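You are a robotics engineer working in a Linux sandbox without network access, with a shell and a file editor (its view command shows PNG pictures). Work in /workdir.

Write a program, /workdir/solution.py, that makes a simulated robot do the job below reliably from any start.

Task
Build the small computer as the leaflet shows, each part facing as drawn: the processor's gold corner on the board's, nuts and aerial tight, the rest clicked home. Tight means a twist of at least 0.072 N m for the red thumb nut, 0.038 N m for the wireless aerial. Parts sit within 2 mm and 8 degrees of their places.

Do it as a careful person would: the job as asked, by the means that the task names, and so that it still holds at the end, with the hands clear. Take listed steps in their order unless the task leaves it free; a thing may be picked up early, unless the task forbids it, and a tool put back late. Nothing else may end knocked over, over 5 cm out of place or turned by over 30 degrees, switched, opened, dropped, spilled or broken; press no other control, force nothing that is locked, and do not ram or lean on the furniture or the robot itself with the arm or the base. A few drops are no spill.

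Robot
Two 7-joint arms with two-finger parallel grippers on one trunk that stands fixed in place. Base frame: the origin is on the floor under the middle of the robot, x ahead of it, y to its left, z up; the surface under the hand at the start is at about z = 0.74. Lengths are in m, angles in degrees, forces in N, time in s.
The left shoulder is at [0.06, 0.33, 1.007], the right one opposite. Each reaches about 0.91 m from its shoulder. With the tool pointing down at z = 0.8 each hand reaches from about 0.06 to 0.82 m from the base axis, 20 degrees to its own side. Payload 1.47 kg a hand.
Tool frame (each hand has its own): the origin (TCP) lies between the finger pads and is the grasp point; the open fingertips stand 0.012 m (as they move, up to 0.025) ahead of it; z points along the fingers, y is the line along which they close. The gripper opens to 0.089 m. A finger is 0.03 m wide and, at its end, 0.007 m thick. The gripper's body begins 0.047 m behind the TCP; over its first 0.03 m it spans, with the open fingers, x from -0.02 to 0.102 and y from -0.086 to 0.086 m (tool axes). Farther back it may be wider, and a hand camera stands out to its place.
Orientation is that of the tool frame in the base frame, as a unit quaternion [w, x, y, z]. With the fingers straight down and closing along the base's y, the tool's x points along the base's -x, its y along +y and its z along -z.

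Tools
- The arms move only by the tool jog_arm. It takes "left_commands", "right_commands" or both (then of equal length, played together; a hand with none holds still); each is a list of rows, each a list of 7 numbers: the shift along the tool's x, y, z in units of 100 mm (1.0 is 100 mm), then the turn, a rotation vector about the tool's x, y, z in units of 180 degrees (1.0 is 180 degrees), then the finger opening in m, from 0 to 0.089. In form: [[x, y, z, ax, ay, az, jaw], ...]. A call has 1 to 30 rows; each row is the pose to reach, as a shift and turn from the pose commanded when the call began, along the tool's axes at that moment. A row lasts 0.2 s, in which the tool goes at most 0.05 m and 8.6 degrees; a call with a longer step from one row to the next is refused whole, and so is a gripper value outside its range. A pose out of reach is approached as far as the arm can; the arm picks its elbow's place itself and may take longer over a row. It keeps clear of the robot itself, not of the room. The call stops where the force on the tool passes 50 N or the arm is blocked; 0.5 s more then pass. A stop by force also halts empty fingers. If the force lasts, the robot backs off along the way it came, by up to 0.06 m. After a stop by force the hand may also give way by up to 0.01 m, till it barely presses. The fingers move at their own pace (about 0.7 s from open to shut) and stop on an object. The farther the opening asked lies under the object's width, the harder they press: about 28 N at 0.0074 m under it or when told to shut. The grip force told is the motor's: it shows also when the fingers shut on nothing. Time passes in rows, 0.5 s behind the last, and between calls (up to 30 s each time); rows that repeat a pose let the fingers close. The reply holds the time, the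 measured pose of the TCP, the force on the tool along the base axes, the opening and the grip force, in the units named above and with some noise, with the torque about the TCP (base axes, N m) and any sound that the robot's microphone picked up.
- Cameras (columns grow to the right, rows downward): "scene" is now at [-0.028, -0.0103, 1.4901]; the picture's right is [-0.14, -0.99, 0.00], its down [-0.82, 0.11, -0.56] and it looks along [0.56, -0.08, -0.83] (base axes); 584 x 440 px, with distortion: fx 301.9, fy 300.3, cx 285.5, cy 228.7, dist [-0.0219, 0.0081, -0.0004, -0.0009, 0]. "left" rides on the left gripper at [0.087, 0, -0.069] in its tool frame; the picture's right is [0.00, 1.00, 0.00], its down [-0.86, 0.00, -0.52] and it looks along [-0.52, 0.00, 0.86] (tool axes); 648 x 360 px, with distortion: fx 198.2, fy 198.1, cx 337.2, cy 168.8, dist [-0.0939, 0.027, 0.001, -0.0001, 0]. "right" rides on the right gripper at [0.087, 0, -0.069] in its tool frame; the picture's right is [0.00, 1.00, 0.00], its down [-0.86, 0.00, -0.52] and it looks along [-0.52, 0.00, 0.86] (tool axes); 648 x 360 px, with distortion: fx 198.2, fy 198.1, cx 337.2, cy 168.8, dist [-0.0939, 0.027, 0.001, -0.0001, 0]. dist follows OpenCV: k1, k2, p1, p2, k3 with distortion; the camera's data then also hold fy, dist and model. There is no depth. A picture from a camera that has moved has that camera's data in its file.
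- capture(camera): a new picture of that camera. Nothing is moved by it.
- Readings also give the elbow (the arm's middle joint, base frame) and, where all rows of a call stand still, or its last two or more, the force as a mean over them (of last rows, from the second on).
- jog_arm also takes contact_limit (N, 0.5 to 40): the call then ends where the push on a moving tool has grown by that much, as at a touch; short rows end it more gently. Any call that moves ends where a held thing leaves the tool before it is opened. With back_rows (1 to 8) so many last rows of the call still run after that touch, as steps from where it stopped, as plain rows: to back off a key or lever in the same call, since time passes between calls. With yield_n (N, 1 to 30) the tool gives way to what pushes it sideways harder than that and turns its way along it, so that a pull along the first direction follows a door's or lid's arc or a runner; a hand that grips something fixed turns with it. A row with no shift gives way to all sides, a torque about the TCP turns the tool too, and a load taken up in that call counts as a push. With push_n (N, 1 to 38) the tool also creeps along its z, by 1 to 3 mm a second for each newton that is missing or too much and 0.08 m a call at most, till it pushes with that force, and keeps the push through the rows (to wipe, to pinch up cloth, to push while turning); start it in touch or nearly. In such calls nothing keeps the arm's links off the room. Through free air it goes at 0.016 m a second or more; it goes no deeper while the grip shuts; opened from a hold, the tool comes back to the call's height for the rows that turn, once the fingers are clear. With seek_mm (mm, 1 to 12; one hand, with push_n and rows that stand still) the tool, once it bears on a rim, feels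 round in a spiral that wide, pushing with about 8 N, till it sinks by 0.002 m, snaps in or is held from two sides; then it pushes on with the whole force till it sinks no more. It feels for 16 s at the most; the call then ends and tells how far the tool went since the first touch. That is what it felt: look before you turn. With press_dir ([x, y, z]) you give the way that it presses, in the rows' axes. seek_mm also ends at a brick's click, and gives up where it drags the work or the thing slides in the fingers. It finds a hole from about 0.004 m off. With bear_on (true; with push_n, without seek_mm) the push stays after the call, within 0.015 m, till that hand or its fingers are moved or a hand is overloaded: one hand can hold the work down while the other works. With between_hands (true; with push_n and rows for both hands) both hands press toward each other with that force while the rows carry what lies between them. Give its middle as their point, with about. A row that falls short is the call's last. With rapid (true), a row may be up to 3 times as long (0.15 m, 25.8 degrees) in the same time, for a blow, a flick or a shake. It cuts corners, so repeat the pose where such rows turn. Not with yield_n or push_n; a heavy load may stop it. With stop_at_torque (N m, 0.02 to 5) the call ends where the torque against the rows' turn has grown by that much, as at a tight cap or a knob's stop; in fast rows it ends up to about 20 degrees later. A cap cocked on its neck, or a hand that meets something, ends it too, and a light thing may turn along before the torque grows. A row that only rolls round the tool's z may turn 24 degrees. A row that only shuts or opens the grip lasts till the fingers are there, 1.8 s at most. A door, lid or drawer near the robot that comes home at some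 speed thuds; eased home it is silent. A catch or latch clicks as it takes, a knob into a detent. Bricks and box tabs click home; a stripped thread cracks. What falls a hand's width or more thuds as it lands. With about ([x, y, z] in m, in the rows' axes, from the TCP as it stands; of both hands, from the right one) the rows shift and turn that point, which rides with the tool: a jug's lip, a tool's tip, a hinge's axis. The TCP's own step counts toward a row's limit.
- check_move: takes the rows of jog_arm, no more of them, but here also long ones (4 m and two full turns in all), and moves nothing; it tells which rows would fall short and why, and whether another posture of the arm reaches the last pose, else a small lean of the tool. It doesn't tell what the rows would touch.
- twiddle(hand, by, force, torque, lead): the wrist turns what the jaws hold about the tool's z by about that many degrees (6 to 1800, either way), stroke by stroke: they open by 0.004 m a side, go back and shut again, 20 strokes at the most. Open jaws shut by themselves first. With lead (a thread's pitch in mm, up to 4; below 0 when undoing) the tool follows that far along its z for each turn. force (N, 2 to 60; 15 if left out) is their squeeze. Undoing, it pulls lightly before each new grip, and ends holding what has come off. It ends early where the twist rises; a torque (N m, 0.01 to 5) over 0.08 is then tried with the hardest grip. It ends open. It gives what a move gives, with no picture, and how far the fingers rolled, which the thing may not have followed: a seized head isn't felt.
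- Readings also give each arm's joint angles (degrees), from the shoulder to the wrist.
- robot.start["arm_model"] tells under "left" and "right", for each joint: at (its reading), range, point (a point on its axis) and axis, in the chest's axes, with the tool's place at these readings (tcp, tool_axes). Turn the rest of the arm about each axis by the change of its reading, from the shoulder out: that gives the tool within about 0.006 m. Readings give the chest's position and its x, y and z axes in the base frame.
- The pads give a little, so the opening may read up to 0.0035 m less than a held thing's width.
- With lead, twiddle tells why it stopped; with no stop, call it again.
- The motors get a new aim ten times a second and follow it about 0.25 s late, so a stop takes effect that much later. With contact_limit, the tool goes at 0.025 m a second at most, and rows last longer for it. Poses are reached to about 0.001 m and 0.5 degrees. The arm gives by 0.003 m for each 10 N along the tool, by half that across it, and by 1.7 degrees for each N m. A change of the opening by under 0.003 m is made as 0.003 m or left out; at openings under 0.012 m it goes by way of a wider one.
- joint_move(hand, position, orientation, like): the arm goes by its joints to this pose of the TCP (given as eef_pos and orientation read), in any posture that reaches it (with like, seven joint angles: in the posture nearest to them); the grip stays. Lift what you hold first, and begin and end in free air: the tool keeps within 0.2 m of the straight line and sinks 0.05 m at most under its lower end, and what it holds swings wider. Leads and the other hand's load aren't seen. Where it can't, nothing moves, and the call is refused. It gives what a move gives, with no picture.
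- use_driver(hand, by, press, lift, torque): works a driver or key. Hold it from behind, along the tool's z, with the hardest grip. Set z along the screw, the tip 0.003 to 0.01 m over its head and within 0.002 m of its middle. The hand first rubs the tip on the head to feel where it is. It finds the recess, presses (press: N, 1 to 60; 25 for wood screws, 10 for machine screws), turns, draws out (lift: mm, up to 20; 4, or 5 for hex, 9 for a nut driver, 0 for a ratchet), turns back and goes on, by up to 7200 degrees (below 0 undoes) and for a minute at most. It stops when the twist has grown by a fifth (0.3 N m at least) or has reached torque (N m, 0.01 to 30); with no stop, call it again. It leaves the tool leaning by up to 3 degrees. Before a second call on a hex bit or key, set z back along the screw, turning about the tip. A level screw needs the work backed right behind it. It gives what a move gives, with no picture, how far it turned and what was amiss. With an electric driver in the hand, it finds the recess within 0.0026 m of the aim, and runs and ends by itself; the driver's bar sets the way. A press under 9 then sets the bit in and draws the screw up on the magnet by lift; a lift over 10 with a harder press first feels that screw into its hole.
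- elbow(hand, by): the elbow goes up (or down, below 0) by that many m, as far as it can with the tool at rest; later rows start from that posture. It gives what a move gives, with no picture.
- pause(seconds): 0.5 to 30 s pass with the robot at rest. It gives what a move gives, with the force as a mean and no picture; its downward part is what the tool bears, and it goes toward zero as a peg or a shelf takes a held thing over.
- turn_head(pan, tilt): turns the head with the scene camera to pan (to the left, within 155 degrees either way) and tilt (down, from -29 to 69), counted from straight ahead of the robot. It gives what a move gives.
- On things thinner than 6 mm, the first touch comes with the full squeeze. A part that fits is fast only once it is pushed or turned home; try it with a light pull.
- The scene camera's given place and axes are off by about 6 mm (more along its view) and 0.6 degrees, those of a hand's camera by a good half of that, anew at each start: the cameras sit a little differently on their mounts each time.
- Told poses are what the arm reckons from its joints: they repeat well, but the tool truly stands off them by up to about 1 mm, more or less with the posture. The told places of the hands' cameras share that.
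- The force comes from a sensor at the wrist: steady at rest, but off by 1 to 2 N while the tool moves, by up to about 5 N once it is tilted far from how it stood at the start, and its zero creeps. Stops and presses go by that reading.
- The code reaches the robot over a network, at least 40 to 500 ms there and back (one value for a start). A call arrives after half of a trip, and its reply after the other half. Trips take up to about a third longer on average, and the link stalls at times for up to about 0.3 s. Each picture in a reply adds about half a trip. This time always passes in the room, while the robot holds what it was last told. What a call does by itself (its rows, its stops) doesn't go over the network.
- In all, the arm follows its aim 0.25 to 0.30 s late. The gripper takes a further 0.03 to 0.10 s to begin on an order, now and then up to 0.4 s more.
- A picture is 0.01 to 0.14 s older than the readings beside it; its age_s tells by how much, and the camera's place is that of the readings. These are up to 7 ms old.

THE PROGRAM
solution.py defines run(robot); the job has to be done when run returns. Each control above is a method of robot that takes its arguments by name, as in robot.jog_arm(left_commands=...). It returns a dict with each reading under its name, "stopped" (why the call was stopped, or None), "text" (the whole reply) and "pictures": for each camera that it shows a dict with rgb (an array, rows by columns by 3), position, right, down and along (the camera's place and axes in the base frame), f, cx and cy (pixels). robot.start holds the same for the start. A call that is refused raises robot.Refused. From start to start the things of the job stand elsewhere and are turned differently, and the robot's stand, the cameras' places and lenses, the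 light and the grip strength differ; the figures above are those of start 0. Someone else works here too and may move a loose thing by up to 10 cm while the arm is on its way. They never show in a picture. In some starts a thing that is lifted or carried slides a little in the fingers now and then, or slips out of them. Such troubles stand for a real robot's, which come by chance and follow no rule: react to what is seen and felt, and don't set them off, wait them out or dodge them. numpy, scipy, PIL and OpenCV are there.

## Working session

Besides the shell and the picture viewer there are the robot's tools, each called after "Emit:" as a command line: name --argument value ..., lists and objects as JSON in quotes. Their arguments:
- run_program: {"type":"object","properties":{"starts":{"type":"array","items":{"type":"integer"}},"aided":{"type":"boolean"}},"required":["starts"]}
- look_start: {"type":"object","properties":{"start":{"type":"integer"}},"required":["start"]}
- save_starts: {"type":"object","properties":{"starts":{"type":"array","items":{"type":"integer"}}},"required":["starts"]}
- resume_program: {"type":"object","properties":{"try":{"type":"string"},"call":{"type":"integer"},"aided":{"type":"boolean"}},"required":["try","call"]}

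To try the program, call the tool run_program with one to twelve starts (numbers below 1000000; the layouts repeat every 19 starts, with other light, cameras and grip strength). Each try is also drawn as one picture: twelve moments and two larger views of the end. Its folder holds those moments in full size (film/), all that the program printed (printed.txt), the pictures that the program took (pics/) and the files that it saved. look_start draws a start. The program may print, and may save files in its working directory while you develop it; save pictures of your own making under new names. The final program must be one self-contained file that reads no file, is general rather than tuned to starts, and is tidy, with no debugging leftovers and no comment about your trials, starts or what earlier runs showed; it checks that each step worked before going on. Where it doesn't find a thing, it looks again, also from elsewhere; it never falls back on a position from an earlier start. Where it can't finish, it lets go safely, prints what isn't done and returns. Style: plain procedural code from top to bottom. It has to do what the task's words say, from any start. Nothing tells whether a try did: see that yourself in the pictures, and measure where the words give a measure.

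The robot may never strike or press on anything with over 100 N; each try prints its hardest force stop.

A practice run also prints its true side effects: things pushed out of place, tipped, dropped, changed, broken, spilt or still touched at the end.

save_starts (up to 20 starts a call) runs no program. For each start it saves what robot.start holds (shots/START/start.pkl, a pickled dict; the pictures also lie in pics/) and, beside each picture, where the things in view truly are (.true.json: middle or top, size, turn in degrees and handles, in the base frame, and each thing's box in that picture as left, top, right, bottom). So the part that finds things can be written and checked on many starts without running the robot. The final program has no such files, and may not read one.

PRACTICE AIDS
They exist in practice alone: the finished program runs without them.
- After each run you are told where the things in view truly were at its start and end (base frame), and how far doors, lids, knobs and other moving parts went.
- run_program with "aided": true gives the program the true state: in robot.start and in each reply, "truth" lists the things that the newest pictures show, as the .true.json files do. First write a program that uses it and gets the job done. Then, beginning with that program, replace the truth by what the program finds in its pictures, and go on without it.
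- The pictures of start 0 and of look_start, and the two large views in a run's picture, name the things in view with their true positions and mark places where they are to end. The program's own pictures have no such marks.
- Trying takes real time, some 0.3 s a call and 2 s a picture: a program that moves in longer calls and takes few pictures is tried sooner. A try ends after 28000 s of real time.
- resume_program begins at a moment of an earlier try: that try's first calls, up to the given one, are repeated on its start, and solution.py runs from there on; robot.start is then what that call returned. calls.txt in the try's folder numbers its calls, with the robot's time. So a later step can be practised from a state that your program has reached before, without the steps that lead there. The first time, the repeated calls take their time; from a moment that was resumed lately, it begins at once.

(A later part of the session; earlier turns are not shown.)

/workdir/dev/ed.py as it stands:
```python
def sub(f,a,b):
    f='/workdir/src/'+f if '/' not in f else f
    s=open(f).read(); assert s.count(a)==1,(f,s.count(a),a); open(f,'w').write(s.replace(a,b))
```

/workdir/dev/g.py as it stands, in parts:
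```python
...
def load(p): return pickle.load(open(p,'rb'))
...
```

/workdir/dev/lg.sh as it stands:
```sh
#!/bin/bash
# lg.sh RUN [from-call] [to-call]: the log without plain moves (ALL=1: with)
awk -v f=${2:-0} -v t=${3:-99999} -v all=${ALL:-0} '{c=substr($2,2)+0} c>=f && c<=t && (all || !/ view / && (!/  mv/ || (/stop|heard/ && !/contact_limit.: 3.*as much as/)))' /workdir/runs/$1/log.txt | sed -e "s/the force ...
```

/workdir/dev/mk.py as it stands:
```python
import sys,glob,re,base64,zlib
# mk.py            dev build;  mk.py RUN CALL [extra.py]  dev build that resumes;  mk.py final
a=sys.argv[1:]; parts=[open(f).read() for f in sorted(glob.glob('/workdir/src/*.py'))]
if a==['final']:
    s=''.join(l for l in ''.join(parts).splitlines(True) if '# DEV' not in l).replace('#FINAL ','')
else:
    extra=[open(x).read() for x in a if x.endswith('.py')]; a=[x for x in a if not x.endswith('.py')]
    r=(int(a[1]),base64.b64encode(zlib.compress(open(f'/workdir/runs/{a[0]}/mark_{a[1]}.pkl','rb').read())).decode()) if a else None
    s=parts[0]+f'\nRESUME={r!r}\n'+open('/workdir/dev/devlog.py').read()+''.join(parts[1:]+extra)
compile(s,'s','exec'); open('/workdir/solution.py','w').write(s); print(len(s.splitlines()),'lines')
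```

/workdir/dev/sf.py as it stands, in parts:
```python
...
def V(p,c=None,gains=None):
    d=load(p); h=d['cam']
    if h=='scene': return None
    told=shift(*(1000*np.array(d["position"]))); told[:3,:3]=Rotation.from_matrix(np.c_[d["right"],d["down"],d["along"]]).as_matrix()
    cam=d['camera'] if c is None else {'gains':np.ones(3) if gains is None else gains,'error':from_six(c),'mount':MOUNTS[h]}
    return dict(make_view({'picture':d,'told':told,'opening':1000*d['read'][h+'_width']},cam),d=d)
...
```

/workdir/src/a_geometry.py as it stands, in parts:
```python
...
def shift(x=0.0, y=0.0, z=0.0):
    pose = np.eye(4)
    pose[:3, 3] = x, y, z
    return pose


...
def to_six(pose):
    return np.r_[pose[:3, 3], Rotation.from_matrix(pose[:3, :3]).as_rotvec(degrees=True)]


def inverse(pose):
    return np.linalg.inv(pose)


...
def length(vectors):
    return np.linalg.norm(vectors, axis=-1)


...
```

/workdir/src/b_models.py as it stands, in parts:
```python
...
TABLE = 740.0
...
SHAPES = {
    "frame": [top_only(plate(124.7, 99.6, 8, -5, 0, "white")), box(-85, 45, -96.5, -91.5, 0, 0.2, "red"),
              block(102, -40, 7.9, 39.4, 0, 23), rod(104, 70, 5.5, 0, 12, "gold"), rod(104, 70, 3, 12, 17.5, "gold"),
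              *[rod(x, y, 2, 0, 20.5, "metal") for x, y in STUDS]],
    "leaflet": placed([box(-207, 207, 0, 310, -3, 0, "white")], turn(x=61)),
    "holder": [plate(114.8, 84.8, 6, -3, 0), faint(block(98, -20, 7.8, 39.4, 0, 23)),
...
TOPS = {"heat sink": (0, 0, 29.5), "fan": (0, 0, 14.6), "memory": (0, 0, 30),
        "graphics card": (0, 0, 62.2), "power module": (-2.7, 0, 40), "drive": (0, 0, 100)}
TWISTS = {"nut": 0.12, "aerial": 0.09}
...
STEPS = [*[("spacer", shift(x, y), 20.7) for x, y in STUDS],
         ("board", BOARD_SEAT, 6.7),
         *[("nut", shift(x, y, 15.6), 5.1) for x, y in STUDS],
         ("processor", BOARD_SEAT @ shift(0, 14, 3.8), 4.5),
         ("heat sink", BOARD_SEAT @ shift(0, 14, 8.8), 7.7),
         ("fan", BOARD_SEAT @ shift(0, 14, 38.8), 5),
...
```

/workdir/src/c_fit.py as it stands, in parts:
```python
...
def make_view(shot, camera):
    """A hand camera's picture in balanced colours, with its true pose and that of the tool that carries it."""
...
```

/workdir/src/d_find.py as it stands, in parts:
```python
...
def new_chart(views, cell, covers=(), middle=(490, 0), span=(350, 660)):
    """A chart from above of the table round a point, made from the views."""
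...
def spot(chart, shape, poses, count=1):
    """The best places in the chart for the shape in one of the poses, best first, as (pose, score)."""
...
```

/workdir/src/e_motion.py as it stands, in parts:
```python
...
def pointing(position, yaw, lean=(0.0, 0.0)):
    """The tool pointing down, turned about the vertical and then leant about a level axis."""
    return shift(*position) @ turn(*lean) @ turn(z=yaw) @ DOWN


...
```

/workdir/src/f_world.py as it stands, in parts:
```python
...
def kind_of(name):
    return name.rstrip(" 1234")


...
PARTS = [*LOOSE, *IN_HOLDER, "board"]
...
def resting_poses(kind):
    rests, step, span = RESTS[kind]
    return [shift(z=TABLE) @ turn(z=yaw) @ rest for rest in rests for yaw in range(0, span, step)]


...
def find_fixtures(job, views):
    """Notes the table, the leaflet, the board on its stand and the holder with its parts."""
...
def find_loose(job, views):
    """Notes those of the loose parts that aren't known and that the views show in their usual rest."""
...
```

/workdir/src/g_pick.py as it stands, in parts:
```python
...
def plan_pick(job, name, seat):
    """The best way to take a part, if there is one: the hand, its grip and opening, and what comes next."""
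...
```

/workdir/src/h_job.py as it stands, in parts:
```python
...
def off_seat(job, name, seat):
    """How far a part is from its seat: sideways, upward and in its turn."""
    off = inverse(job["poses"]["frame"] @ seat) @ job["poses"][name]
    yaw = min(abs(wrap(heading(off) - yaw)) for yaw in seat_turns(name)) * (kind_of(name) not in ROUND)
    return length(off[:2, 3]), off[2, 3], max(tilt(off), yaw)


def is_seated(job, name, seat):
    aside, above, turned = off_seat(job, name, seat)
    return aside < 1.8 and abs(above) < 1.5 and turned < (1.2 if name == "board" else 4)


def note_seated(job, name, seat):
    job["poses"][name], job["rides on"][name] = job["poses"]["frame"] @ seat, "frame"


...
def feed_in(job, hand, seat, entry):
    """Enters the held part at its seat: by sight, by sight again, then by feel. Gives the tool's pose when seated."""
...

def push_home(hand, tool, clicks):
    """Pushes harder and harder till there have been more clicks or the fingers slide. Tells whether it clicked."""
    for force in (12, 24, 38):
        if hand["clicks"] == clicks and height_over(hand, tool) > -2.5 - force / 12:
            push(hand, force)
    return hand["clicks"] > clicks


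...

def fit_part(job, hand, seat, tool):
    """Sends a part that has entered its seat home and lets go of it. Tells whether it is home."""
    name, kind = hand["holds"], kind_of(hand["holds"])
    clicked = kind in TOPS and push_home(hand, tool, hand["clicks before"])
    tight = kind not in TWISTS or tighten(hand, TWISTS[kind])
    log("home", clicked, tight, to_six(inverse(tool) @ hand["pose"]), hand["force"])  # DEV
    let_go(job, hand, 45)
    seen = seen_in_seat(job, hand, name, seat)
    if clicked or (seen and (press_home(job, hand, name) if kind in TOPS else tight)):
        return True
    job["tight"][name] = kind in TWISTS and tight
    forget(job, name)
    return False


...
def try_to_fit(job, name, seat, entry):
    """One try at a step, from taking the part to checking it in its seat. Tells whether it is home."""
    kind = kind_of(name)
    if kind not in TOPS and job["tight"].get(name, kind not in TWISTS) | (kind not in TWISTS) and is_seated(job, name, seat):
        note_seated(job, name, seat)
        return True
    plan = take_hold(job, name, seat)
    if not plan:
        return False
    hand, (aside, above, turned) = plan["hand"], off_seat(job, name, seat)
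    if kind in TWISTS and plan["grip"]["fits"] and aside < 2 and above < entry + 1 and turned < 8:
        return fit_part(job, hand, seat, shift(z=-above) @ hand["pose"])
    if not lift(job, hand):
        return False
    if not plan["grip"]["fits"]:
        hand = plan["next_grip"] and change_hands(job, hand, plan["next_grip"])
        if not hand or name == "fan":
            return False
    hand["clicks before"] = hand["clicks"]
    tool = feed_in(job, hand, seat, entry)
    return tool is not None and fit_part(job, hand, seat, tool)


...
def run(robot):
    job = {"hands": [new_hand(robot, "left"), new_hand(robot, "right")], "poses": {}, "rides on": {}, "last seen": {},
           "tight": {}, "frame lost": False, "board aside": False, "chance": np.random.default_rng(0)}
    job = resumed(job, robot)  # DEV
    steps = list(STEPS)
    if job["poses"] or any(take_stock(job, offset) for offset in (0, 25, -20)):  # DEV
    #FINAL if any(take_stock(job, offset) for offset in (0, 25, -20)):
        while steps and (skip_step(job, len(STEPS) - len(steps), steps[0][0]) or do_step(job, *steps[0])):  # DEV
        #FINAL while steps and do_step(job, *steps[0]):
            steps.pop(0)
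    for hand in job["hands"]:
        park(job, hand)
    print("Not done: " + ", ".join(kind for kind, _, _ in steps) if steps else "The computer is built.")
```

```bash
cd /workdir && cat > /tmp/e.py <<'EOF'
import sys; sys.path.insert(0,'/workdir/dev')
from ed import sub
f='h_job.py'
sub(f,'''def fit_part(job, hand, seat, tool):
    """Sends a part that has entered its seat home and lets go of it. Tells whether it is home."""''','''def fit_part(job, hand, seat, tool, clicks):
    """Sends a part that has entered its seat home and lets go of it. Tells whether it is home.

    The clicks are those that the hand had heard before the part entered.
    """''')
sub(f,'push_home(hand, tool, hand["clicks before"])','push_home(hand, tool, clicks)')
sub(f,'''    job["tight"][name] = kind in TWISTS and tight
''','''    if kind in TWISTS and tight:
        job["tight"].add(name)
''')
sub(f,'''    if kind not in TOPS and job["tight"].get(name, kind not in TWISTS) | (kind not in TWISTS) and is_seated(job, name, seat):''','''    if (kind not in (*TOPS, *TWISTS) or name in job["tight"]) and is_seated(job, name, seat):''')
sub(f,'''    hand, (aside, above, turned) = plan["hand"], off_seat(job, name, seat)
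''','''    hand, (aside, above, turned) = plan["hand"], off_seat(job, name, seat)
''')
sub(f,'shift(z=-above) @ hand["pose"])','shift(z=-above) @ hand["pose"], hand["clicks"])')
sub(f,'''    hand["clicks before"] = hand["clicks"]
    tool = feed_in(job, hand, seat, entry)
    return tool is not None and fit_part(job, hand, seat, tool)''','''    clicks = hand["clicks"]
    tool = feed_in(job, hand, seat, entry)
    return tool is not None and fit_part(job, hand, seat, tool, clicks)''')
sub(f,'''           "tight": {}, "frame lost": False, "board aside": False, "chance": np.random.default_rng(0)}''','''           "failed": [], "tight": set(), "just found": None, "frame lost": False, "board aside": False,
           "chance": np.random.default_rng(0)}''')
EOF
python3 /tmp/e.py && cat > dev/p1.py <<'EOF'
# offline survey check + planner timing on recorded runs
from sf import *
import sf,sys
LINES=[]
sf.log=lambda *a:LINES.append(a)
def fake_hand(name):
    side=1 if name=='left' else -1
    p=pointing([300,500*side,TABLE+320],180*side)
    return {"name":name,"side":side,"shoulder":np.array([60,330*side,1007]),"pose":p,"aim":p,"width":89,"opening":89,"holds":None,"clicks":0}
def job_of(R):
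    cache='/tmp/job_%s.pkl'%R
    if os.path.exists(cache) and 'fresh' not in sys.argv: return pickle.load(open(cache,'rb'))
    fs=sorted(glob.glob('/workdir/runs/%s/snap_*'%R)); cam={}
    for f in fs[::-1]:
        d=load(f); cam.setdefault(d['cam'],d['camera'])
        if len(cam)==2: break
    vs=[V(f) for f in fs[:8]]; vs=[make_view(v,cam[v['d']['cam']]) for v in vs]
    job={"hands":[fake_hand('left'),fake_hand('right')],"poses":{"frame":load(fs[19])['poses']['frame']},"rides on":{},"last seen":{},"failed":[],"chance":np.random.default_rng(0)}
    t=time.time(); raw=[make_view(v,dict(cam[v['d']['cam']],error=np.eye(4))) for v in vs]
    fr,sc=spot(new_chart(raw,6),SHAPES['frame'],resting_poses('frame'))[0]
    find_fixtures(job,vs); find_loose(job,vs)
    old=load(fs[18])['poses']; out=[]
    for n,p in old.items():
        c=[q for m,q in job['poses'].items() if kind_of(m)==kind_of(n)]
        d=min([length((q-p)[:3,3]) for q in c],default=999)
        if d>1.5: out.append('%s %.1f'%(n,d))
    print(R,'frame %.2f'%sc,to_six(inverse(job['poses']['frame'])@fr)[[0,1,5]],'%.0fs'%(time.time()-t),len(job['poses']),len(old),out)
    print('   ',[(l[1],[s for _,s in l[2]][:5 if l[1] in('nut','spacer') else 2]) for l in LINES if l[0]=='spot']); LINES.clear()
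    pickle.dump(job,open(cache,'wb')); return job
RUNS=['021_start%d'%n for n in (0,1,2,4,5,6,7,8)]+['022_start%d'%n for n in range(9,15)]
if __name__=='__main__':
    for R in RUNS[int(sys.argv[1])::2]: job_of(R)
EOF
cd dev && export OMP_NUM_THREADS=1 && (python3 p1.py 0 fresh > /tmp/o0 2>&1 & python3 p1.py 1 fresh > /tmp/o1 2>&1; wait; cat /tmp/o0 /tmp/o1)
```

```text
021_start0 frame 0.87 [-2.13  0.62 -2.88] 12s 23 22 ['heat sink 2.1']
    [('processor', [0.84, 0.49]), ('graphics card', [0.84, 0.57]), ('fan', [0.75, 0.42]), ('heat sink', [0.69, 0.51]), ('nut', [0.92, 0.89, 0.89, 0.89, 0.51]), ('spacer', [0.93, 0.93, 0.92, 0.91, 0.65])]
021_start2 frame 0.90 [ 5.98  6.68 -1.38] 12s 23 22 []
    [('processor', [0.77, 0.47]), ('graphics card', [0.86, 0.55]), ('fan', [0.81, 0.47]), ('heat sink', [0.73, 0.54]), ('nut', [0.91, 0.87, 0.86, 0.85, 0.51]), ('spacer', [0.93, 0.93, 0.92, 0.91, 0.67])]
021_start5 frame 0.84 [-1.49  6.12 -0.17] 13s 23 22 ['leaflet 8.5', 'holder 4.6', 'memory 1 4.7', 'memory 2 4.6', 'power module 4.5', 'aerial 4.5', 'drive 4.7', 'processor 3.7', 'graphics card 5.1', 'fan 4.9', 'heat sink 4.0']
    [('processor', [0.69, 0.46]), ('graphics card', [0.77, 0.55]), ('fan', [0.74, 0.4]), ('heat sink', [0.73, 0.54]), ('nut', [0.9, 0.89, 0.87, 0.85, 0.57]), ('spacer', [0.91, 0.85, 0.85, 0.84, 0.69])]
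021_start7 frame 0.85 [-3.5  -3.66  1.38] 12s 23 22 []
    [('processor', [0.78, 0.46]), ('graphics card', [0.87, 0.53]), ('fan', [0.82, 0.44]), ('heat sink', [0.65, 0.5]), ('nut', [0.92, 0.9, 0.88, 0.87, 0.56]), ('spacer', [0.92, 0.91, 0.91, 0.9, 0.69])]
022_start9 frame 0.82 [-1.12  5.91 -0.07] 12s 23 22 ['processor 2.0']
    [('processor', [0.76, 0.46]), ('graphics card', [0.8, 0.57]), ('fan', [0.79, 0.43]), ('heat sink', [0.67, 0.6]), ('nut', [0.88, 0.75, 0.74, 0.71, 0.49]), ('spacer', [0.91, 0.89, 0.89, 0.88, 0.7])]
022_start11 frame 0.90 [-3.09 -1.5  -1.73] 12s 23 22 ['processor 1.9']
    [('processor', [0.77, 0.46]), ('graphics card', [0.85, 0.59]), ('fan', [0.79, 0.42]), ('heat sink', [0.65, 0.56]), ('nut', [0.89, 0.87, 0.85, 0.85, 0.54]), ('spacer', [0.91, 0.91, 0.9, 0.86, 0.69])]
022_start13 frame 0.88 [ 4.12 -1.01  2.23] 12s 23 22 []
    [('processor', [0.74, 0.46]), ('graphics card', [0.67, 0.48]), ('fan', [0.81, 0.44]), ('heat sink', [0.7, 0.56]), ('nut', [0.92, 0.9, 0.89, 0.88, 0.52]), ('spacer', [0.91, 0.9, 0.9, 0.87, 0.7])]
021_start1 frame 0.82 [-4.5  -1.34  1.41] 12s 23 22 ['holder 6.1', 'memory 1 6.1', 'memory 2 6.1', 'power module 6.2', 'aerial 6.2', 'drive 6.1', 'processor 7.1', 'graphics card 6.7', 'fan 5.8', 'heat sink 5.9', 'nut 4 7.5']
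    [('processor', [0.63, 0.41]), ('graphics card', [0.59, 0.52]), ('fan', [0.81, 0.43]), ('heat sink', [0.71, 0.56]), ('nut', [0.88, 0.85, 0.83, 0.8, 0.61]), ('spacer', [0.9, 0.89, 0.88, 0.88, 0.73])]
021_start4 frame 0.89 [-4.35  1.26 -0.48] 12s 23 22 ['holder 4.4', 'memory 1 4.2', 'memory 2 4.2', 'power module 4.2', 'aerial 4.3', 'drive 4.6', 'processor 4.5', 'graphics card 4.3', 'fan 4.6', 'heat sink 4.5']
    [('processor', [0.75, 0.46]), ('graphics card', [0.76, 0.59]), ('fan', [0.83, 0.44]), ('heat sink', [0.65, 0.55]), ('nut', [0.88, 0.86, 0.86, 0.86, 0.5]), ('spacer', [0.89, 0.89, 0.89, 0.8, 0.75])]
021_start6 frame 0.86 [-3.81  4.68 -0.19] 13s 23 22 []
    [('processor', [0.78, 0.45]), ('graphics card', [0.69, 0.55]), ('fan', [0.76, 0.41]), ('heat sink', [0.77, 0.57]), ('nut', [0.91, 0.9, 0.88, 0.84, 0.61]), ('spacer', [0.93, 0.91, 0.89, 0.87, 0.76])]
021_start8 frame 0.88 [-1.39  5.81 -0.15] 12s 23 22 []
    [('processor', [0.73, 0.46]), ('graphics card', [0.69, 0.66]), ('fan', [0.81, 0.43]), ('heat sink', [0.72, 0.54]), ('nut', [0.92, 0.9, 0.84, 0.82, 0.59]), ('spacer', [0.92, 0.91, 0.9, 0.9, 0.79])]
022_start10 frame 0.88 [1.49 6.82 0.69] 12s 23 22 ['heat sink 1.6']
    [('processor', [0.76, 0.48]), ('graphics card', [0.7, 0.5]), ('fan', [0.77, 0.42]), ('heat sink', [0.7, 0.58]), ('nut', [0.91, 0.9, 0.89, 0.87, 0.52]), ('spacer', [0.93, 0.85, 0.82, 0.77, 0.68])]
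022_start12 frame 0.85 [-7.05 -0.51 -0.71] 12s 23 22 []
    [('processor', [0.78, 0.46]), ('graphics card', [0.67, 0.5]), ('fan', [0.78, 0.44]), ('heat sink', [0.75, 0.57]), ('nut', [0.88, 0.88, 0.86, 0.76, 0.53]), ('spacer', [0.95, 0.92, 0.91, 0.9, 0.68])]
022_start14 frame 0.93 [0.29 3.11 0.28] 12s 23 22 []
    [('processor', [0.77, 0.46]), ('graphics card', [0.83, 0.6]), ('fan', [0.74, 0.42]), ('heat sink', [0.67, 0.54]), ('nut', [0.88, 0.88, 0.87, 0.71, 0.57]), ('spacer', [0.92, 0.89, 0.88, 0.86, 0.68])]
```

```bash
cd /workdir/dev && cat > p2.py <<'EOF'
# offline planner on the normal job
from p1 import *
for R in RUNS[int(sys.argv[1])::2]:
    job=job_of(R); out=[]; T=0
    for kind,seat,entry in STEPS:
        name=next(n for n in PARTS if kind_of(n)==kind and job['rides on'].get(n)!='frame')
        t=time.time(); LINES.clear(); plan=plan_pick(job,name,seat); dt=time.time()-t; T+=dt
        l=LINES[-1] if plan else None
        out.append('%s:%s%s%s%s'%(name[:2],l[2][0].upper(),l[3][5:],'' if l[-1]=='fits' else '!'+l[-1],'(%.0fs)'%dt if dt>3 else '') if plan else name+' NONE')
        note_seated(job,name,seat)
    print(R[4:],'%.0fs'%T,*out,flush=True)
EOF
export OMP_NUM_THREADS=1 && (python3 p2.py 0 > /tmp/o0 2>&1 & python3 p2.py 1 > /tmp/o1 2>&1; wait; cat /tmp/o0 /tmp/o1)
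```

```text
start0 2s sp:L3.2 sp:L1.4 sp:L9.9 sp:L0.9 bo:L2.4 nu:L3.8 nu:L1.0 nu:L4.0 nu:L1.1 pr:R7.3 he:R3.1 fa:R4.6 me:R6.6 me:R5.6 gr:R15.5!handover po:R8.9 ae:R1.1 dr:R1.3
start2 2s sp:R1.9 sp:L1.0 sp:L3.5 sp:L0.9 bo:L2.4 nu:L0.9 nu:L1.1 nu:R3.2 nu:L1.3 pr:R7.3 he:R3.2 fa:R4.6 me:R6.7 me:R5.7 gr:R14.6!handover po:R9.1 ae:R1.3 dr:R1.3
start5 2s sp:L1.1 sp:L1.0 sp:L1.0 sp:L1.6 bo:L2.3 nu:L0.9 nu:L1.0 nu:L0.9 nu:L1.0 pr:R7.2 he:R2.8 fa:R4.9 me:R6.7 me:R5.9 gr:R16.3!handover po:R10.7 ae:R1.2 dr:R11.2
start7 2s sp:L4.9 sp:L1.6 sp:R1.4 sp:L1.1 bo:L3.6 nu:L4.9 nu:L1.8 nu:L1.1 nu:L1.3 pr:R8.0 he:R15.6!set down fa:R4.2 me:R8.3 me:R8.1 gr:R16.0!handover po:R11.3 ae:R2.0 dr:R6.2
start9 2s sp:L1.4 sp:L1.0 sp:L1.6 sp:L0.9 bo:L2.1 nu:L1.0 nu:L2.5 nu:L2.0 nu:L1.3 pr:R7.1 he:L11.8 fa:R5.1 me:R6.5 me:R5.5 gr:R15.2!handover po:R9.0 ae:R1.1 dr:R1.1
start11 2s sp:L1.2 sp:L1.5 sp:L1.3 sp:L2.7 bo:L2.6 nu:L0.9 nu:L1.3 nu:L1.3 nu:R1.9 pr:R7.0 he:R3.2 fa:R4.2 me:R6.5 me:R5.5 gr:R12.9!handover po:R9.9 ae:R1.1 dr:R2.2
start13 2s sp:L1.7 sp:L3.8 sp:L1.7 sp:L1.0 bo:L3.0 nu:L1.4 nu:L3.8 nu:L1.0 nu:L1.2 pr:R7.5 he:R3.3 fa:R6.1 me:R6.7 me:R5.7 gr:R30.7!handover po:R11.5 ae:R6.2 dr:R5.8
start1 2s sp:L1.3 sp:L1.1 sp:L0.8 sp:L1.1 bo:L2.1 nu:R6.8 nu:L13.6!set down nu:L1.3 nu:L1.6 pr:L7.2 he:R2.7 fa:R5.1 me:L6.8 me:R6.3 gr:R15.0!handover po:R9.3 ae:R4.7 dr:R1.6
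start4 2s sp:L0.8 sp:L3.4 sp:L0.9 sp:L7.3 bo:L2.2 nu:L1.1 nu:L2.9 nu:L1.3 nu:L1.4 pr:L7.9 he:R3.0 fa:R4.1 me:R7.1 me:R6.0 gr:R13.9!handover po:R9.3 ae:R4.3 dr:R1.7
start6 2s sp:L1.2 sp:L1.8 sp:L1.1 sp:L1.0 bo:L2.4 nu:L1.8 nu:L0.9 nu:L2.1 nu:L0.8 pr:L7.6 he:R5.0 fa:R7.6 me:L7.0 me:R6.1 gr:R16.5!handover po:R9.8 ae:R2.6 dr:R1.5
start8 2s sp:L1.2 sp:R2.3 sp:L1.2 sp:L1.9 bo:L2.3 nu:L1.0 nu:L1.5 nu:L1.3 nu:L0.9 pr:L7.5 he:R5.0 fa:R5.9 me:R6.5 me:R5.5 gr:R16.2!handover po:R9.5 ae:R1.3 dr:R1.5
start10 2s sp:L5.7 sp:L1.0 sp:L4.0 sp:L7.2 bo:L2.3 nu:L1.3 nu:L4.0 nu:R1.8 nu:L1.2 pr:R7.3 he:R3.4 fa:R4.7 me:R6.7 me:R5.7 gr:R15.3!handover po:R9.0 ae:R1.2 dr:R1.2
start12 2s sp:L3.1 sp:L1.8 sp:R1.8 sp:L1.7 bo:L2.2 nu:L1.0 nu:L1.0 nu:R1.9 nu:L1.3 pr:R7.3 he:R2.6 fa:R4.8 me:R6.7 me:R5.7 gr:R16.2!handover po:R8.9 ae:R1.1 dr:R1.1
start14 2s sp:L1.5 sp:L2.1 sp:L4.6 sp:L1.1 bo:L2.2 nu:R1.4 nu:L1.3 nu:R2.2 nu:L1.7 pr:R7.2 he:R2.6 fa:R5.1 me:R6.6 me:R5.6 gr:R12.2!handover po:R9.0 ae:R1.1 dr:R1.2
```

```bash
cd /workdir && python3 dev/mk.py
```

```text
1924 lines
```

Emit:
run_program --starts '[1,4,5,7]' --aided true

```text
start 1: the program ran to its end; ended at 1681 s after 570 calls; force stops 0; side effects: none; picture: runs/024_start1/film.png
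truly, at the start (base frame, m): open computer frame middle [0.422, 0.055, 0.757], turned -8.0 degrees; blue mainboard middle [0.432, 0.33, 0.781], turned -90.0 degrees; new processor middle [0.272, -0.105, 0.756], turned -90.0 degrees; black spacer middle [0.482, 0.201, 0.747], turned 69.0 degrees; black spacer middle [0.266, 0.198, 0.747], turned 71.0 degrees; black spacer middle [0.31, 0.472, 0.747], turned -108.0 degrees; black spacer middle [0.309, 0.237, 0.747], turned -13.0 degrees; red thumb nut middle [0.229, 0.134, 0.746], turned -45.0 degrees; red thumb nut middle [0.202, 0.013, 0.746], turned -127.0 degrees; red thumb nut middle [0.243, 0.326, 0.746], turned -36.0 degrees; red thumb nut middle [0.211, 0.4, 0.746], turned 8.0 degrees; short memory module middle [0.363, -0.135, 0.761], turned -90.0 degrees; short memory module middle [0.409, -0.135, 0.761], turned -90.0 degrees; finned heat sink middle [0.45, -0.404, 0.757], turned 113.0 degrees; small cooling fan middle [0.28, -0.387, 0.747], turned -3.0 degrees; yellow power module middle [0.475, -0.115, 0.764], turned -90.0 degrees
truly, at the end (base frame, m): open computer frame middle [0.417, 0.06, 0.757], turned -9.0 degrees; blue mainboard middle [0.397, 0.062, 0.782], turned -9.0 degrees; black spacer middle [0.462, -0.026, 0.759], turned 40.0 degrees; black spacer middle [0.31, -0.002, 0.759], turned 103.0 degrees; red thumb nut middle [0.485, 0.127, 0.774], turned 52.0 degrees; red thumb nut middle [0.333, 0.151, 0.774], turned -12.0 degrees; red thumb nut middle [0.461, -0.025, 0.774], turned 1.0 degrees; red thumb nut middle [0.309, -0.001, 0.774], turned 22.0 degrees; short memory module middle [0.39, 0.023, 0.785], turned -9.0 degrees; short memory module middle [0.387, -0.001, 0.785], turned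 -9.0 degrees; finned heat sink middle [0.399, 0.076, 0.794], turned 171.0 degrees; small cooling fan middle [0.399, 0.076, 0.814], turned -9.0 degrees; yellow power module middle [0.46, 0.052, 0.79], turned -9.0 degrees; red graphics card middle [0.339, 0.075, 0.805], turned -9.0 degrees; slim system drive middle [0.512, 0.004, 0.805], turned -9.0 degrees; wireless aerial middle [0.531, 0.113, 0.816], turned 32.0 degrees
The computer is built.

start 4: the program ran to its end; ended at 1842 s after 701 calls; force stops 0; side effects: none; picture: runs/024_start4/film.png
truly, at the start (base frame, m): open computer frame middle [0.452, 0.004, 0.757], turned -6.0 degrees; blue mainboard middle [0.532, 0.28, 0.781], turned -90.0 degrees; new processor middle [0.372, -0.155, 0.756], turned -90.0 degrees; black spacer middle [0.476, 0.393, 0.747], turned -25.0 degrees; black spacer middle [0.362, 0.483, 0.747], turned 170.0 degrees; black spacer middle [0.643, 0.228, 0.747], turned 40.0 degrees; black spacer middle [0.428, 0.419, 0.747], turned -136.0 degrees; red thumb nut middle [0.343, 0.151, 0.746], turned 23.0 degrees; red thumb nut middle [0.591, 0.15, 0.746], turned 10.0 degrees; red thumb nut middle [0.38, 0.167, 0.746], turned -81.0 degrees; red thumb nut middle [0.396, 0.263, 0.746], turned -70.0 degrees; short memory module middle [0.463, -0.185, 0.761], turned -90.0 degrees; short memory module middle [0.509, -0.185, 0.761], turned -90.0 degrees; finned heat sink middle [0.498, -0.457, 0.757], turned -156.0 degrees; small cooling fan middle [0.384, -0.429, 0.747], turned -83.0 degrees; yellow power module middle [0.575, -0.165, 0.764], turned -90.0 degrees
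truly, at the end (base frame, m): open computer frame middle [0.45, 0.007, 0.757], turned -6.0 degrees; blue mainboard middle [0.43, 0.009, 0.782], turned -6.0 degrees; black spacer middle [0.346, -0.06, 0.759], turned -174.0 degrees; black spacer middle [0.498, -0.076, 0.759], turned 157.0 degrees; red thumb nut middle [0.498, -0.076, 0.774], turned 68.0 degrees; red thumb nut middle [0.516, 0.077, 0.774], turned 92.0 degrees; red thumb nut middle [0.363, 0.094, 0.774], turned -6.0 degrees; red thumb nut middle [0.345, -0.059, 0.774], turned -48.0 degrees; short memory module middle [0.426, -0.031, 0.785], turned -6.0 degrees; short memory module middle [0.415, -0.42, 0.742], turned -29.0 degrees; finned heat sink middle [0.432, 0.023, 0.794], turned -6.0 degrees; small cooling fan middle [0.432, 0.023, 0.814], turned -6.0 degrees; yellow power module middle [0.575, -0.165, 0.764], turned -90.0 degrees; red graphics card middle [0.358, -0.249, 0.747], turned 172.0 degrees; slim system drive middle [0.507, -0.348, 0.794], turned -90.0 degrees; wireless aerial middle [0.587, -0.22, 0.796], turned -90.0 degrees
Not done: memory, graphics card, power module, aerial, drive

start 5: the program ran to its end; ended at 2527 s after 955 calls; force stops 0; side effects: none; picture: runs/024_start5/film.png
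truly, at the start (base frame, m): open computer frame middle [0.375, 0.066, 0.757], turned -180.0 degrees; blue mainboard middle [0.482, 0.28, 0.781], turned -90.0 degrees; new processor middle [0.322, -0.155, 0.756], turned -90.0 degrees; black spacer middle [0.334, 0.305, 0.747], turned 115.0 degrees; black spacer middle [0.332, 0.251, 0.747], turned 82.0 degrees; black spacer middle [0.544, 0.051, 0.747], turned -32.0 degrees; black spacer middle [0.285, 0.264, 0.747], turned 67.0 degrees; red thumb nut middle [0.307, 0.361, 0.746], turned -73.0 degrees; red thumb nut middle [0.374, 0.288, 0.746], turned 57.0 degrees; red thumb nut middle [0.417, 0.408, 0.746], turned -106.0 degrees; red thumb nut middle [0.483, 0.393, 0.746], turned 99.0 degrees; short memory module middle [0.413, -0.185, 0.761], turned -90.0 degrees; short memory module middle [0.459, -0.185, 0.761], turned -90.0 degrees; finned heat sink middle [0.326, -0.402, 0.757], turned -141.0 degrees; small cooling fan middle [0.344, -0.264, 0.747], turned -84.0 degrees; yellow power module middle [0.525, -0.165, 0.764], turned -90.0 degrees
truly, at the end (base frame, m): open computer frame middle [0.395, 0.121, 0.757], turned 173.0 degrees; blue mainboard middle [0.415, 0.119, 0.782], turned 173.0 degrees; black spacer middle [0.482, 0.033, 0.759], turned 67.0 degrees; black spacer middle [0.329, 0.051, 0.759], turned -5.0 degrees; red thumb nut middle [0.501, 0.186, 0.774], turned -30.0 degrees; red thumb nut middle [0.348, 0.204, 0.774], turned 99.0 degrees; red thumb nut middle [0.329, 0.052, 0.774], turned -73.0 degrees; red thumb nut middle [0.482, 0.033, 0.774], turned 177.0 degrees; short memory module middle [0.42, 0.159, 0.785], turned 173.0 degrees; short memory module middle [0.423, 0.183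, 0.785], turned 173.0 degrees; finned heat sink middle [0.413, 0.105, 0.794], turned -7.0 degrees; small cooling fan middle [0.413, 0.105, 0.814], turned 173.0 degrees; yellow power module middle [0.351, 0.127, 0.79], turned 173.0 degrees; red graphics card middle [0.473, 0.108, 0.805], turned 173.0 degrees; slim system drive middle [0.299, 0.173, 0.805], turned 173.0 degrees; wireless aerial middle [0.283, 0.064, 0.816], turned 54.0 degrees
The computer is built.

start 7: the program ran to its end; ended at 1593 s after 505 calls; force stops 0; side effects: none; picture: runs/024_start7/film.png
truly, at the start (base frame, m): open computer frame middle [0.504, 0.021, 0.757], turned 95.0 degrees; blue mainboard middle [0.482, 0.28, 0.781], turned -90.0 degrees; new processor middle [0.322, -0.155, 0.756], turned -90.0 degrees; black spacer middle [0.341, -0.088, 0.747], turned 39.0 degrees; black spacer middle [0.286, 0.214, 0.747], turned -92.0 degrees; black spacer middle [0.412, 0.408, 0.747], turned 11.0 degrees; black spacer middle [0.283, 0.252, 0.747], turned -31.0 degrees; red thumb nut middle [0.333, 0.001, 0.746], turned 125.0 degrees; red thumb nut middle [0.332, 0.223, 0.746], turned 173.0 degrees; red thumb nut middle [0.291, 0.356, 0.746], turned -63.0 degrees; red thumb nut middle [0.306, 0.151, 0.746], turned 96.0 degrees; short memory module middle [0.413, -0.185, 0.761], turned -90.0 degrees; short memory module middle [0.459, -0.185, 0.761], turned -90.0 degrees; finned heat sink middle [0.363, -0.338, 0.758], turned -1.0 degrees; small cooling fan middle [0.476, -0.466, 0.747], turned 98.0 degrees; yellow power module middle [0.525, -0.165, 0.764], turned -90.0 degrees
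truly, at the end (base frame, m): open computer frame middle [0.502, 0.021, 0.757], turned 94.0 degrees; blue mainboard middle [0.503, 0.002, 0.782], turned 94.0 degrees; black spacer middle [0.432, -0.082, 0.759], turned -159.0 degrees; red thumb nut middle [0.575, 0.084, 0.774], turned -129.0 degrees; red thumb nut middle [0.422, 0.073, 0.774], turned -109.0 degrees; red thumb nut middle [0.586, -0.07, 0.774], turned -23.0 degrees; red thumb nut middle [0.433, -0.081, 0.774], turned 174.0 degrees; short memory module middle [0.543, 0.004, 0.785], turned 94.0 degrees; short memory module middle [0.567, 0.006, 0.785], turned 94.0 degrees; finned heat sink middle [0.489, 0.001, 0.794], turned 94.0 degrees; small cooling fan middle [0.489, 0.001, 0.814], turned 94.0 degrees; yellow power module middle [0.499, 0.065, 0.79], turned 94.0 degrees; red graphics card middle [0.504, -0.058, 0.805], turned 94.0 degrees; slim system drive middle [0.535, 0.126, 0.805], turned 94.0 degrees; wireless aerial middle [0.425, 0.12, 0.816], turned 44.0 degrees
The computer is built.
```

```bash
cd /workdir && grep -n "MARK" runs/024_start4/log.txt | awk '{print $(NF-4),$(NF-3),$(NF-1),$NF}' | tr '\n' ';' | tail -c 300; echo; C=$(grep "MARK step 13" runs/024_start4/log.txt | awk '{print substr($2,2)}'); W=200 dev/lg.sh 024_start4 $C | grep -v " cand " | head -120
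```

```text
c44 MARK 0 spacer;c115 MARK 1 spacer;c133 MARK 2 spacer;c150 MARK 3 spacer;c167 MARK 4 board;c183 MARK 5 nut;c208 MARK 6 nut;c268 MARK 7 nut;c294 MARK 8 nut;c320 MARK 9 processor;MARK step heat sink;c360 MARK 11 fan;c389 MARK 12 memory;c530 MARK 13 memory;
c530 group frame [0.4 0.1 0.4 -0.0 -0.1 0.0] e0.87
c530 seated memory 1 [0.0 0.8 -0.0 -1.4 -0.0 -0.5] e0.4 c0.32
c530 MARK step 13 memory
c530 plan memory 2 right cost 6.1 3.8 13.8 [-270.0 -0.1 0.1] [0. -0. 39.7] fits
c536 group holder [-0.2 0.2 0.7 -0.0 -0.0 0.0] e0.79
c538 closed memory 2 4.1 3.8 [-0.2 0.3 -0.0 -0.0 -0.1 -0.1] [-0.4 1.3 -0.]
c543 load memory 2 [0.2 -0.3 -0.1 -0.0 0.0 -0.1] e0.1 [6.5 -0.2 -5. -0.0 12.1 -0.2] edges 0.3 4.1000000000000005
c543 group frame [-0.3 -0.4 0.2 0.1 -0.0 -0.1] e0.84
c544 mv r [418.8 -54.9 813.9] err [0.7 -0.5 -5.3 0.2 2.4 -0.2] F [-0.8 0. 0.5] w 4.1 {contact_limit: 4} {stopped: in row 6 (right hand): contact}
c545 lowered [-1.1 -0.5 -13.0 0.2 1.8 -0.2] [-1.7 0.4 -1.1]
c546 fed [-1.1 -0.6 -12.9 0.2 2.1 -0.1] [-1.7 0.9 -3.5] [-0.0 0.2 0.0]
c550 load memory 2 [0.5 -0.2 0.0 -0.0 -0.1 -0.1] e0.2 [2.5 -0.0 -4.8 -0.0 -0.4 -0.1] edges 0.2 4.1000000000000005
c550 group frame [0. 0.1 0.5 0.1 -0.0 0.] e0.86
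c551 mv r [418.8 -54.8 814.1] err [-1.3 -0.1 -5.3 -0.0 0.1 -0.2] F [-1.2 -0.3 -0.3] w 4.1 {contact_limit: 4} {stopped: in row 4 (right hand): contact}
c552 lowered [-2.9 -0.1 -13.2 -0.0 0.1 -0.2] [-1.1 -0.3 -0.0]
c553 fed [-3.0 -0.2 -13.1 -0. 0.3 -0.1] [-1.9 0.6 -3.5] [-0.0 0.2 0.0]
c554 mv r [417.3 -54.6 814.5] err [0.1 -0.3 -5.2 -0. 0.3 -0.1] F [-1.5 -0.0 -0.6] w 4.1 {contact_limit: 4} {stopped: in row 3 (right hand): contact}
c555 lowered [-2.9 -0.3 -13.3 -0.1 -0.0 -0.0] [-0.9 -0.2 0.1]
c556 fed [-3. -0.5 -13.3 -0.2 0.0 -0.0] [-3.5 1.0 -4.1] [-0.1 0.1 0.0]
c557 mv r [420.4 -55. 813.8] err [-2.8 -0.5 -5.5 -0.1 -0.0 -0.0] F [-0.9 0. -0.3] w 4.1 {contact_limit: 4} {stopped: in row 2 (right hand): contact}
c558 lowered [-3.3 -0.4 -13.2 -0.1 0.1 -0.0] [-0.7 -0.1 -0.2]
c559 fed [-4.0 -0.2 -13.2 -0.1 0.4 0.0] [-1.4 0.5 -3.4] [-0.0 0.2 0.0]
c560 mv r [418.6 -56.4 814.1] err [-2.4 -1.8 -5.5 -0.1 0.2 -0.0] F [-1.4 -0.0 -0.6] w 4.1 {contact_limit: 4} {stopped: in row 3 (right hand): contact}
c561 lowered [-4.0 -0.7 -13.3 -0.1 0.2 -0.0] [-1.3 -0.0 -0.0]
c562 fed [-4.1 -0.9 -13.2 -0.1 0.4 0.0] [-1.9 0.6 -3.5] [-0.0 0.2 0.0]
c563 mv r [419. -53.2 814.2] err [-3.0 0.9 -5.5 -0.1 0.1 -0.0] F [-0.7 -0.1 0.2] w 4.1 {contact_limit: 4} {stopped: in row 3 (right hand): contact}
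c564 lowered [-5.2 -0.8 -13.1 -0.1 0.1 -0.0] [-1.1 -0.3 0.1]
c565 fed [-5.3 -0.9 -13.0 -0.1 0.4 0.0] [-1.7 0.5 -3.6] [-0.0 0.2 0.0]
c566 mv r [415.7 -54.4 814.8] err [-0.4 -1.3 -5.2 -0.2 0.1 0.0] F [-1.1 0.6 -0.3] w 4.1 {contact_limit: 4} {stopped: in row 3 (right hand): contact}
c567 lowered [-5.4 -1.2 -13.1 -0.2 0.1 0.0] [-0.8 0.6 0.1]
c568 fed [-5.5 -1.5 -12.9 -0.3 0.3 0.1] [-2.0 2.5 -3.8] [-0.1 0.2 0.0]
c569 mv r [421.9 -55.1 813.5] err [-7.2 -1.2 -5.1 -0.1 0.3 0.0] F [-0.4 0.5 -1.8] w 4.1 {contact_limit: 4} {stopped: in row 2 (right hand): contact}
c570 lowered [-6.7 -1.3 -13.0 -0.2 0.6 0.0] [-0.5 0.0 -0.7]
c571 fed [-6.5 -1.2 -13.1 -0.1 0.2 -0.0] [-1.6 2.4 -4.7] [-0.1 0.2 0.1]
c572 mv r [417.1 -56.2 814.5] err [-3.6 -2.8 -5.3 -0.1 0.1 -0.0] F [-0.5 1.9 -2.7] w 4.1 {contact_limit: 4} {stopped: in row 3 (right hand): contact}
c573 lowered [-7.1 -1.5 -13.1 -0.4 0.2 0.0] [-1.3 1.9 -1.3]
c574 fed [-7.0 -1.4 -13.2 -0.1 0.1 0.1] [0.1 2.6 -3.5] [-0.1 0.2 0.1]
c575 mv r [417.4 -53. 814.5] err [-4.3 0.1 -5.2 -0.1 0.3 0.2] F [-0.2 0.5 -2.1] w 4.1 {contact_limit: 4} {stopped: in row 2 (right hand): contact}
c576 lowered [-8.7 -1.2 -12.9 -0.0 0.2 -0.2] [-0.2 0.0 -0.4]
c577 fed [-8.8 -1.5 -12.7 -0.1 0.4 0.0] [-1.4 1.8 -4.2] [-0.1 0.2 0.0]
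c578 mv r [420.2 -56.5 813.8] err [-8.9 -2.7 -5.0 -0.1 0.3 -0.2] F [-0.7 0.6 -2.7] w 4.1 {contact_limit: 4} {stopped: in row 3 (right hand): contact}
c579 lowered [-9.9 -1. -12.9 -0.1 0.2 -0.2] [-0.1 -0.1 -0.9]
c580 fed [-9.9 -1.4 -12.9 -0.2 0.2 0.0] [-1.6 2.0 -3.3] [-0.1 0.1 0.0]
c581 mv r [420.5 -53.4 813.8] err [-9.9 0.3 -5.1 -0.1 0.2 -0.0] F [-2.0 2.3 -3.4] w 4.1 {contact_limit: 4} {stopped: in row 2 (right hand): contact}
c582 lowered [-10.2 -1.2 -13.0 -0.1 0.2 0.0] [-1. 0.3 -0.5]
c583 fed [-10.2 -1.2 -13.0 -0.1 0.2 -0.0] [-1.3 2.7 -4.5] [-0.1 0.2 0.1]
c584 put down memory 2 cost 2.6 [412.9 -416.1 781.3] [-210. 0. 0.]
c588 mv r [412.9 -416.1 777.3] err [0.1 -0.2 -5.4 0.0 -0.1 -0.0] F [-0.5 0.0 -1.3] w 4.1 {contact_limit: 2.5} {stopped: in row 9 (right hand): contact}
c598 sighted memory 2 25 3.6 [417.4 -407.6 742.4] tilt 92
c598 plan memory 2 right cost 20.1 68 78.0 [-300.1 0.1 0.1] [0. -16.9 14.4] handover
c599 check right hand would fall short: row 7, 8, 9, 10, 11, 12 (row 7: joint 2, 7 at its end (1 is at the shoulder); short by 0.0 m and 52.0 degrees; another posture of the arm reaches the last pose)
c599 plan memory 2 right cost 37.9 68 78.0 [-300.1 0.1 0.1] [0. -16.6 2.5] handover
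c600 check right hand would fall short: row 7, 8, 9, 10, 11, 12 (row 7: joint 2, 7 at its end (1 is at the shoulder); short by 0.0 m and 54.0 degrees; another posture of the arm reaches the last pose)
c600 plan memory 2 right cost 44.7 68 78.0 [-300.1 0.1 0.1] [0. -17.3 26.4] handover
c601 check right hand would fall short: row 7, 8, 9, 10, 11, 12, 13 (row 7: joint 2, 7 at its end (1 is at the shoulder); short by 0.0 m and 50.0 degrees; another posture of the arm reaches the last p
c601 plan memory 2 right cost 59.4 68 78.0 [-300.1 -10.2 6.2] [0. -18.8 6.2] handover
c602 check right hand would fall short: row 7, 8, 9, 10, 11, 12 (row 7: joint 2, 7 at its end (1 is at the shoulder); short by 0.0 m and 48.0 degrees; another posture of the arm reaches the last pose)
c602 plan memory 2 right cost 65.4 68 78.0 [-300.2 10.4 -5.8] [0. -19.3 22.6] handover
c603 check right hand would fall short: row 7, 8, 9, 10, 11, 12 (row 7: joint 2, 7 at its end (1 is at the shoulder); short by 0.0 m and 55.0 degrees; another posture of the arm reaches the last pose)
c614 sighted memory 2 25 3.6 [417.3 -407.6 742.2] tilt 91
c625 sighted memory 2 25 3.6 [417.5 -407.7 742.1] tilt 92
c636 sighted memory 2 25 3.6 [417.4 -407.7 742.2] tilt 92
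c647 sighted memory 2 25 3.6 [417.3 -407.6 742.2] tilt 92
c658 sighted memory 2 25 3.6 [417.3 -407.5 742.2] tilt 91
c669 sighted memory 2 25 3.6 [417.3 -407.6 742.3] tilt 91
c669 plan memory 2 right cost 36.9 30 40.0 [-210.1 -1.2 0.7] [-35.4 -22.6 15.] handover
c674 fit memory 2 [0.3 0.0 -0.0 -0.0 -0.0 -0.0] e0.9 c0.89
c676 mv r [387.4 -389.4 764.8] err [1.4 -1.3 -3.6 -0.0 0.5 -0.3] F [-1.9 -0.9 -2.9] w 19.2 {stopped: in row 2 (right hand): the held thing left the tool}
c676 closed memory 2 19.2 30 [-0.0 0.0 -0.4 -0.0 0.2 -0.0] [-1.9 -0.9 -2.9]
c677 MISSED memory 2 [-0.0 0.0 -0.4 -0.0 0.2 -0.0]
c690 sighted memory 2 25 3.6 [416.1 -412.9 742.4] tilt 92
c690 plan memory 2 right cost 47.4 30 40.0 [-209.7 -1.3 0.7] [-35.5 -22.6 15.] handover
c695 fit memory 2 [0.4 -0.2 0.0 -0. -0. 0.0] e0.9 c0.89
c697 mv r [386. -395. 765.2] err [0.8 -0.6 -3.7 -0.2 0.0 0.0] F [-1.2 0.9 -2.5] w 13.7 {stopped: in row 2 (right hand): the held thing left the tool}
c697 closed memory 2 13.7 30 [0.6 0.0 0.3 0.0 -0.0 0.0] [-1.2 0.9 -2.5]
c698 MISSED memory 2 [0.6 0.0 0.3 0.0 -0.0 0.0]
```

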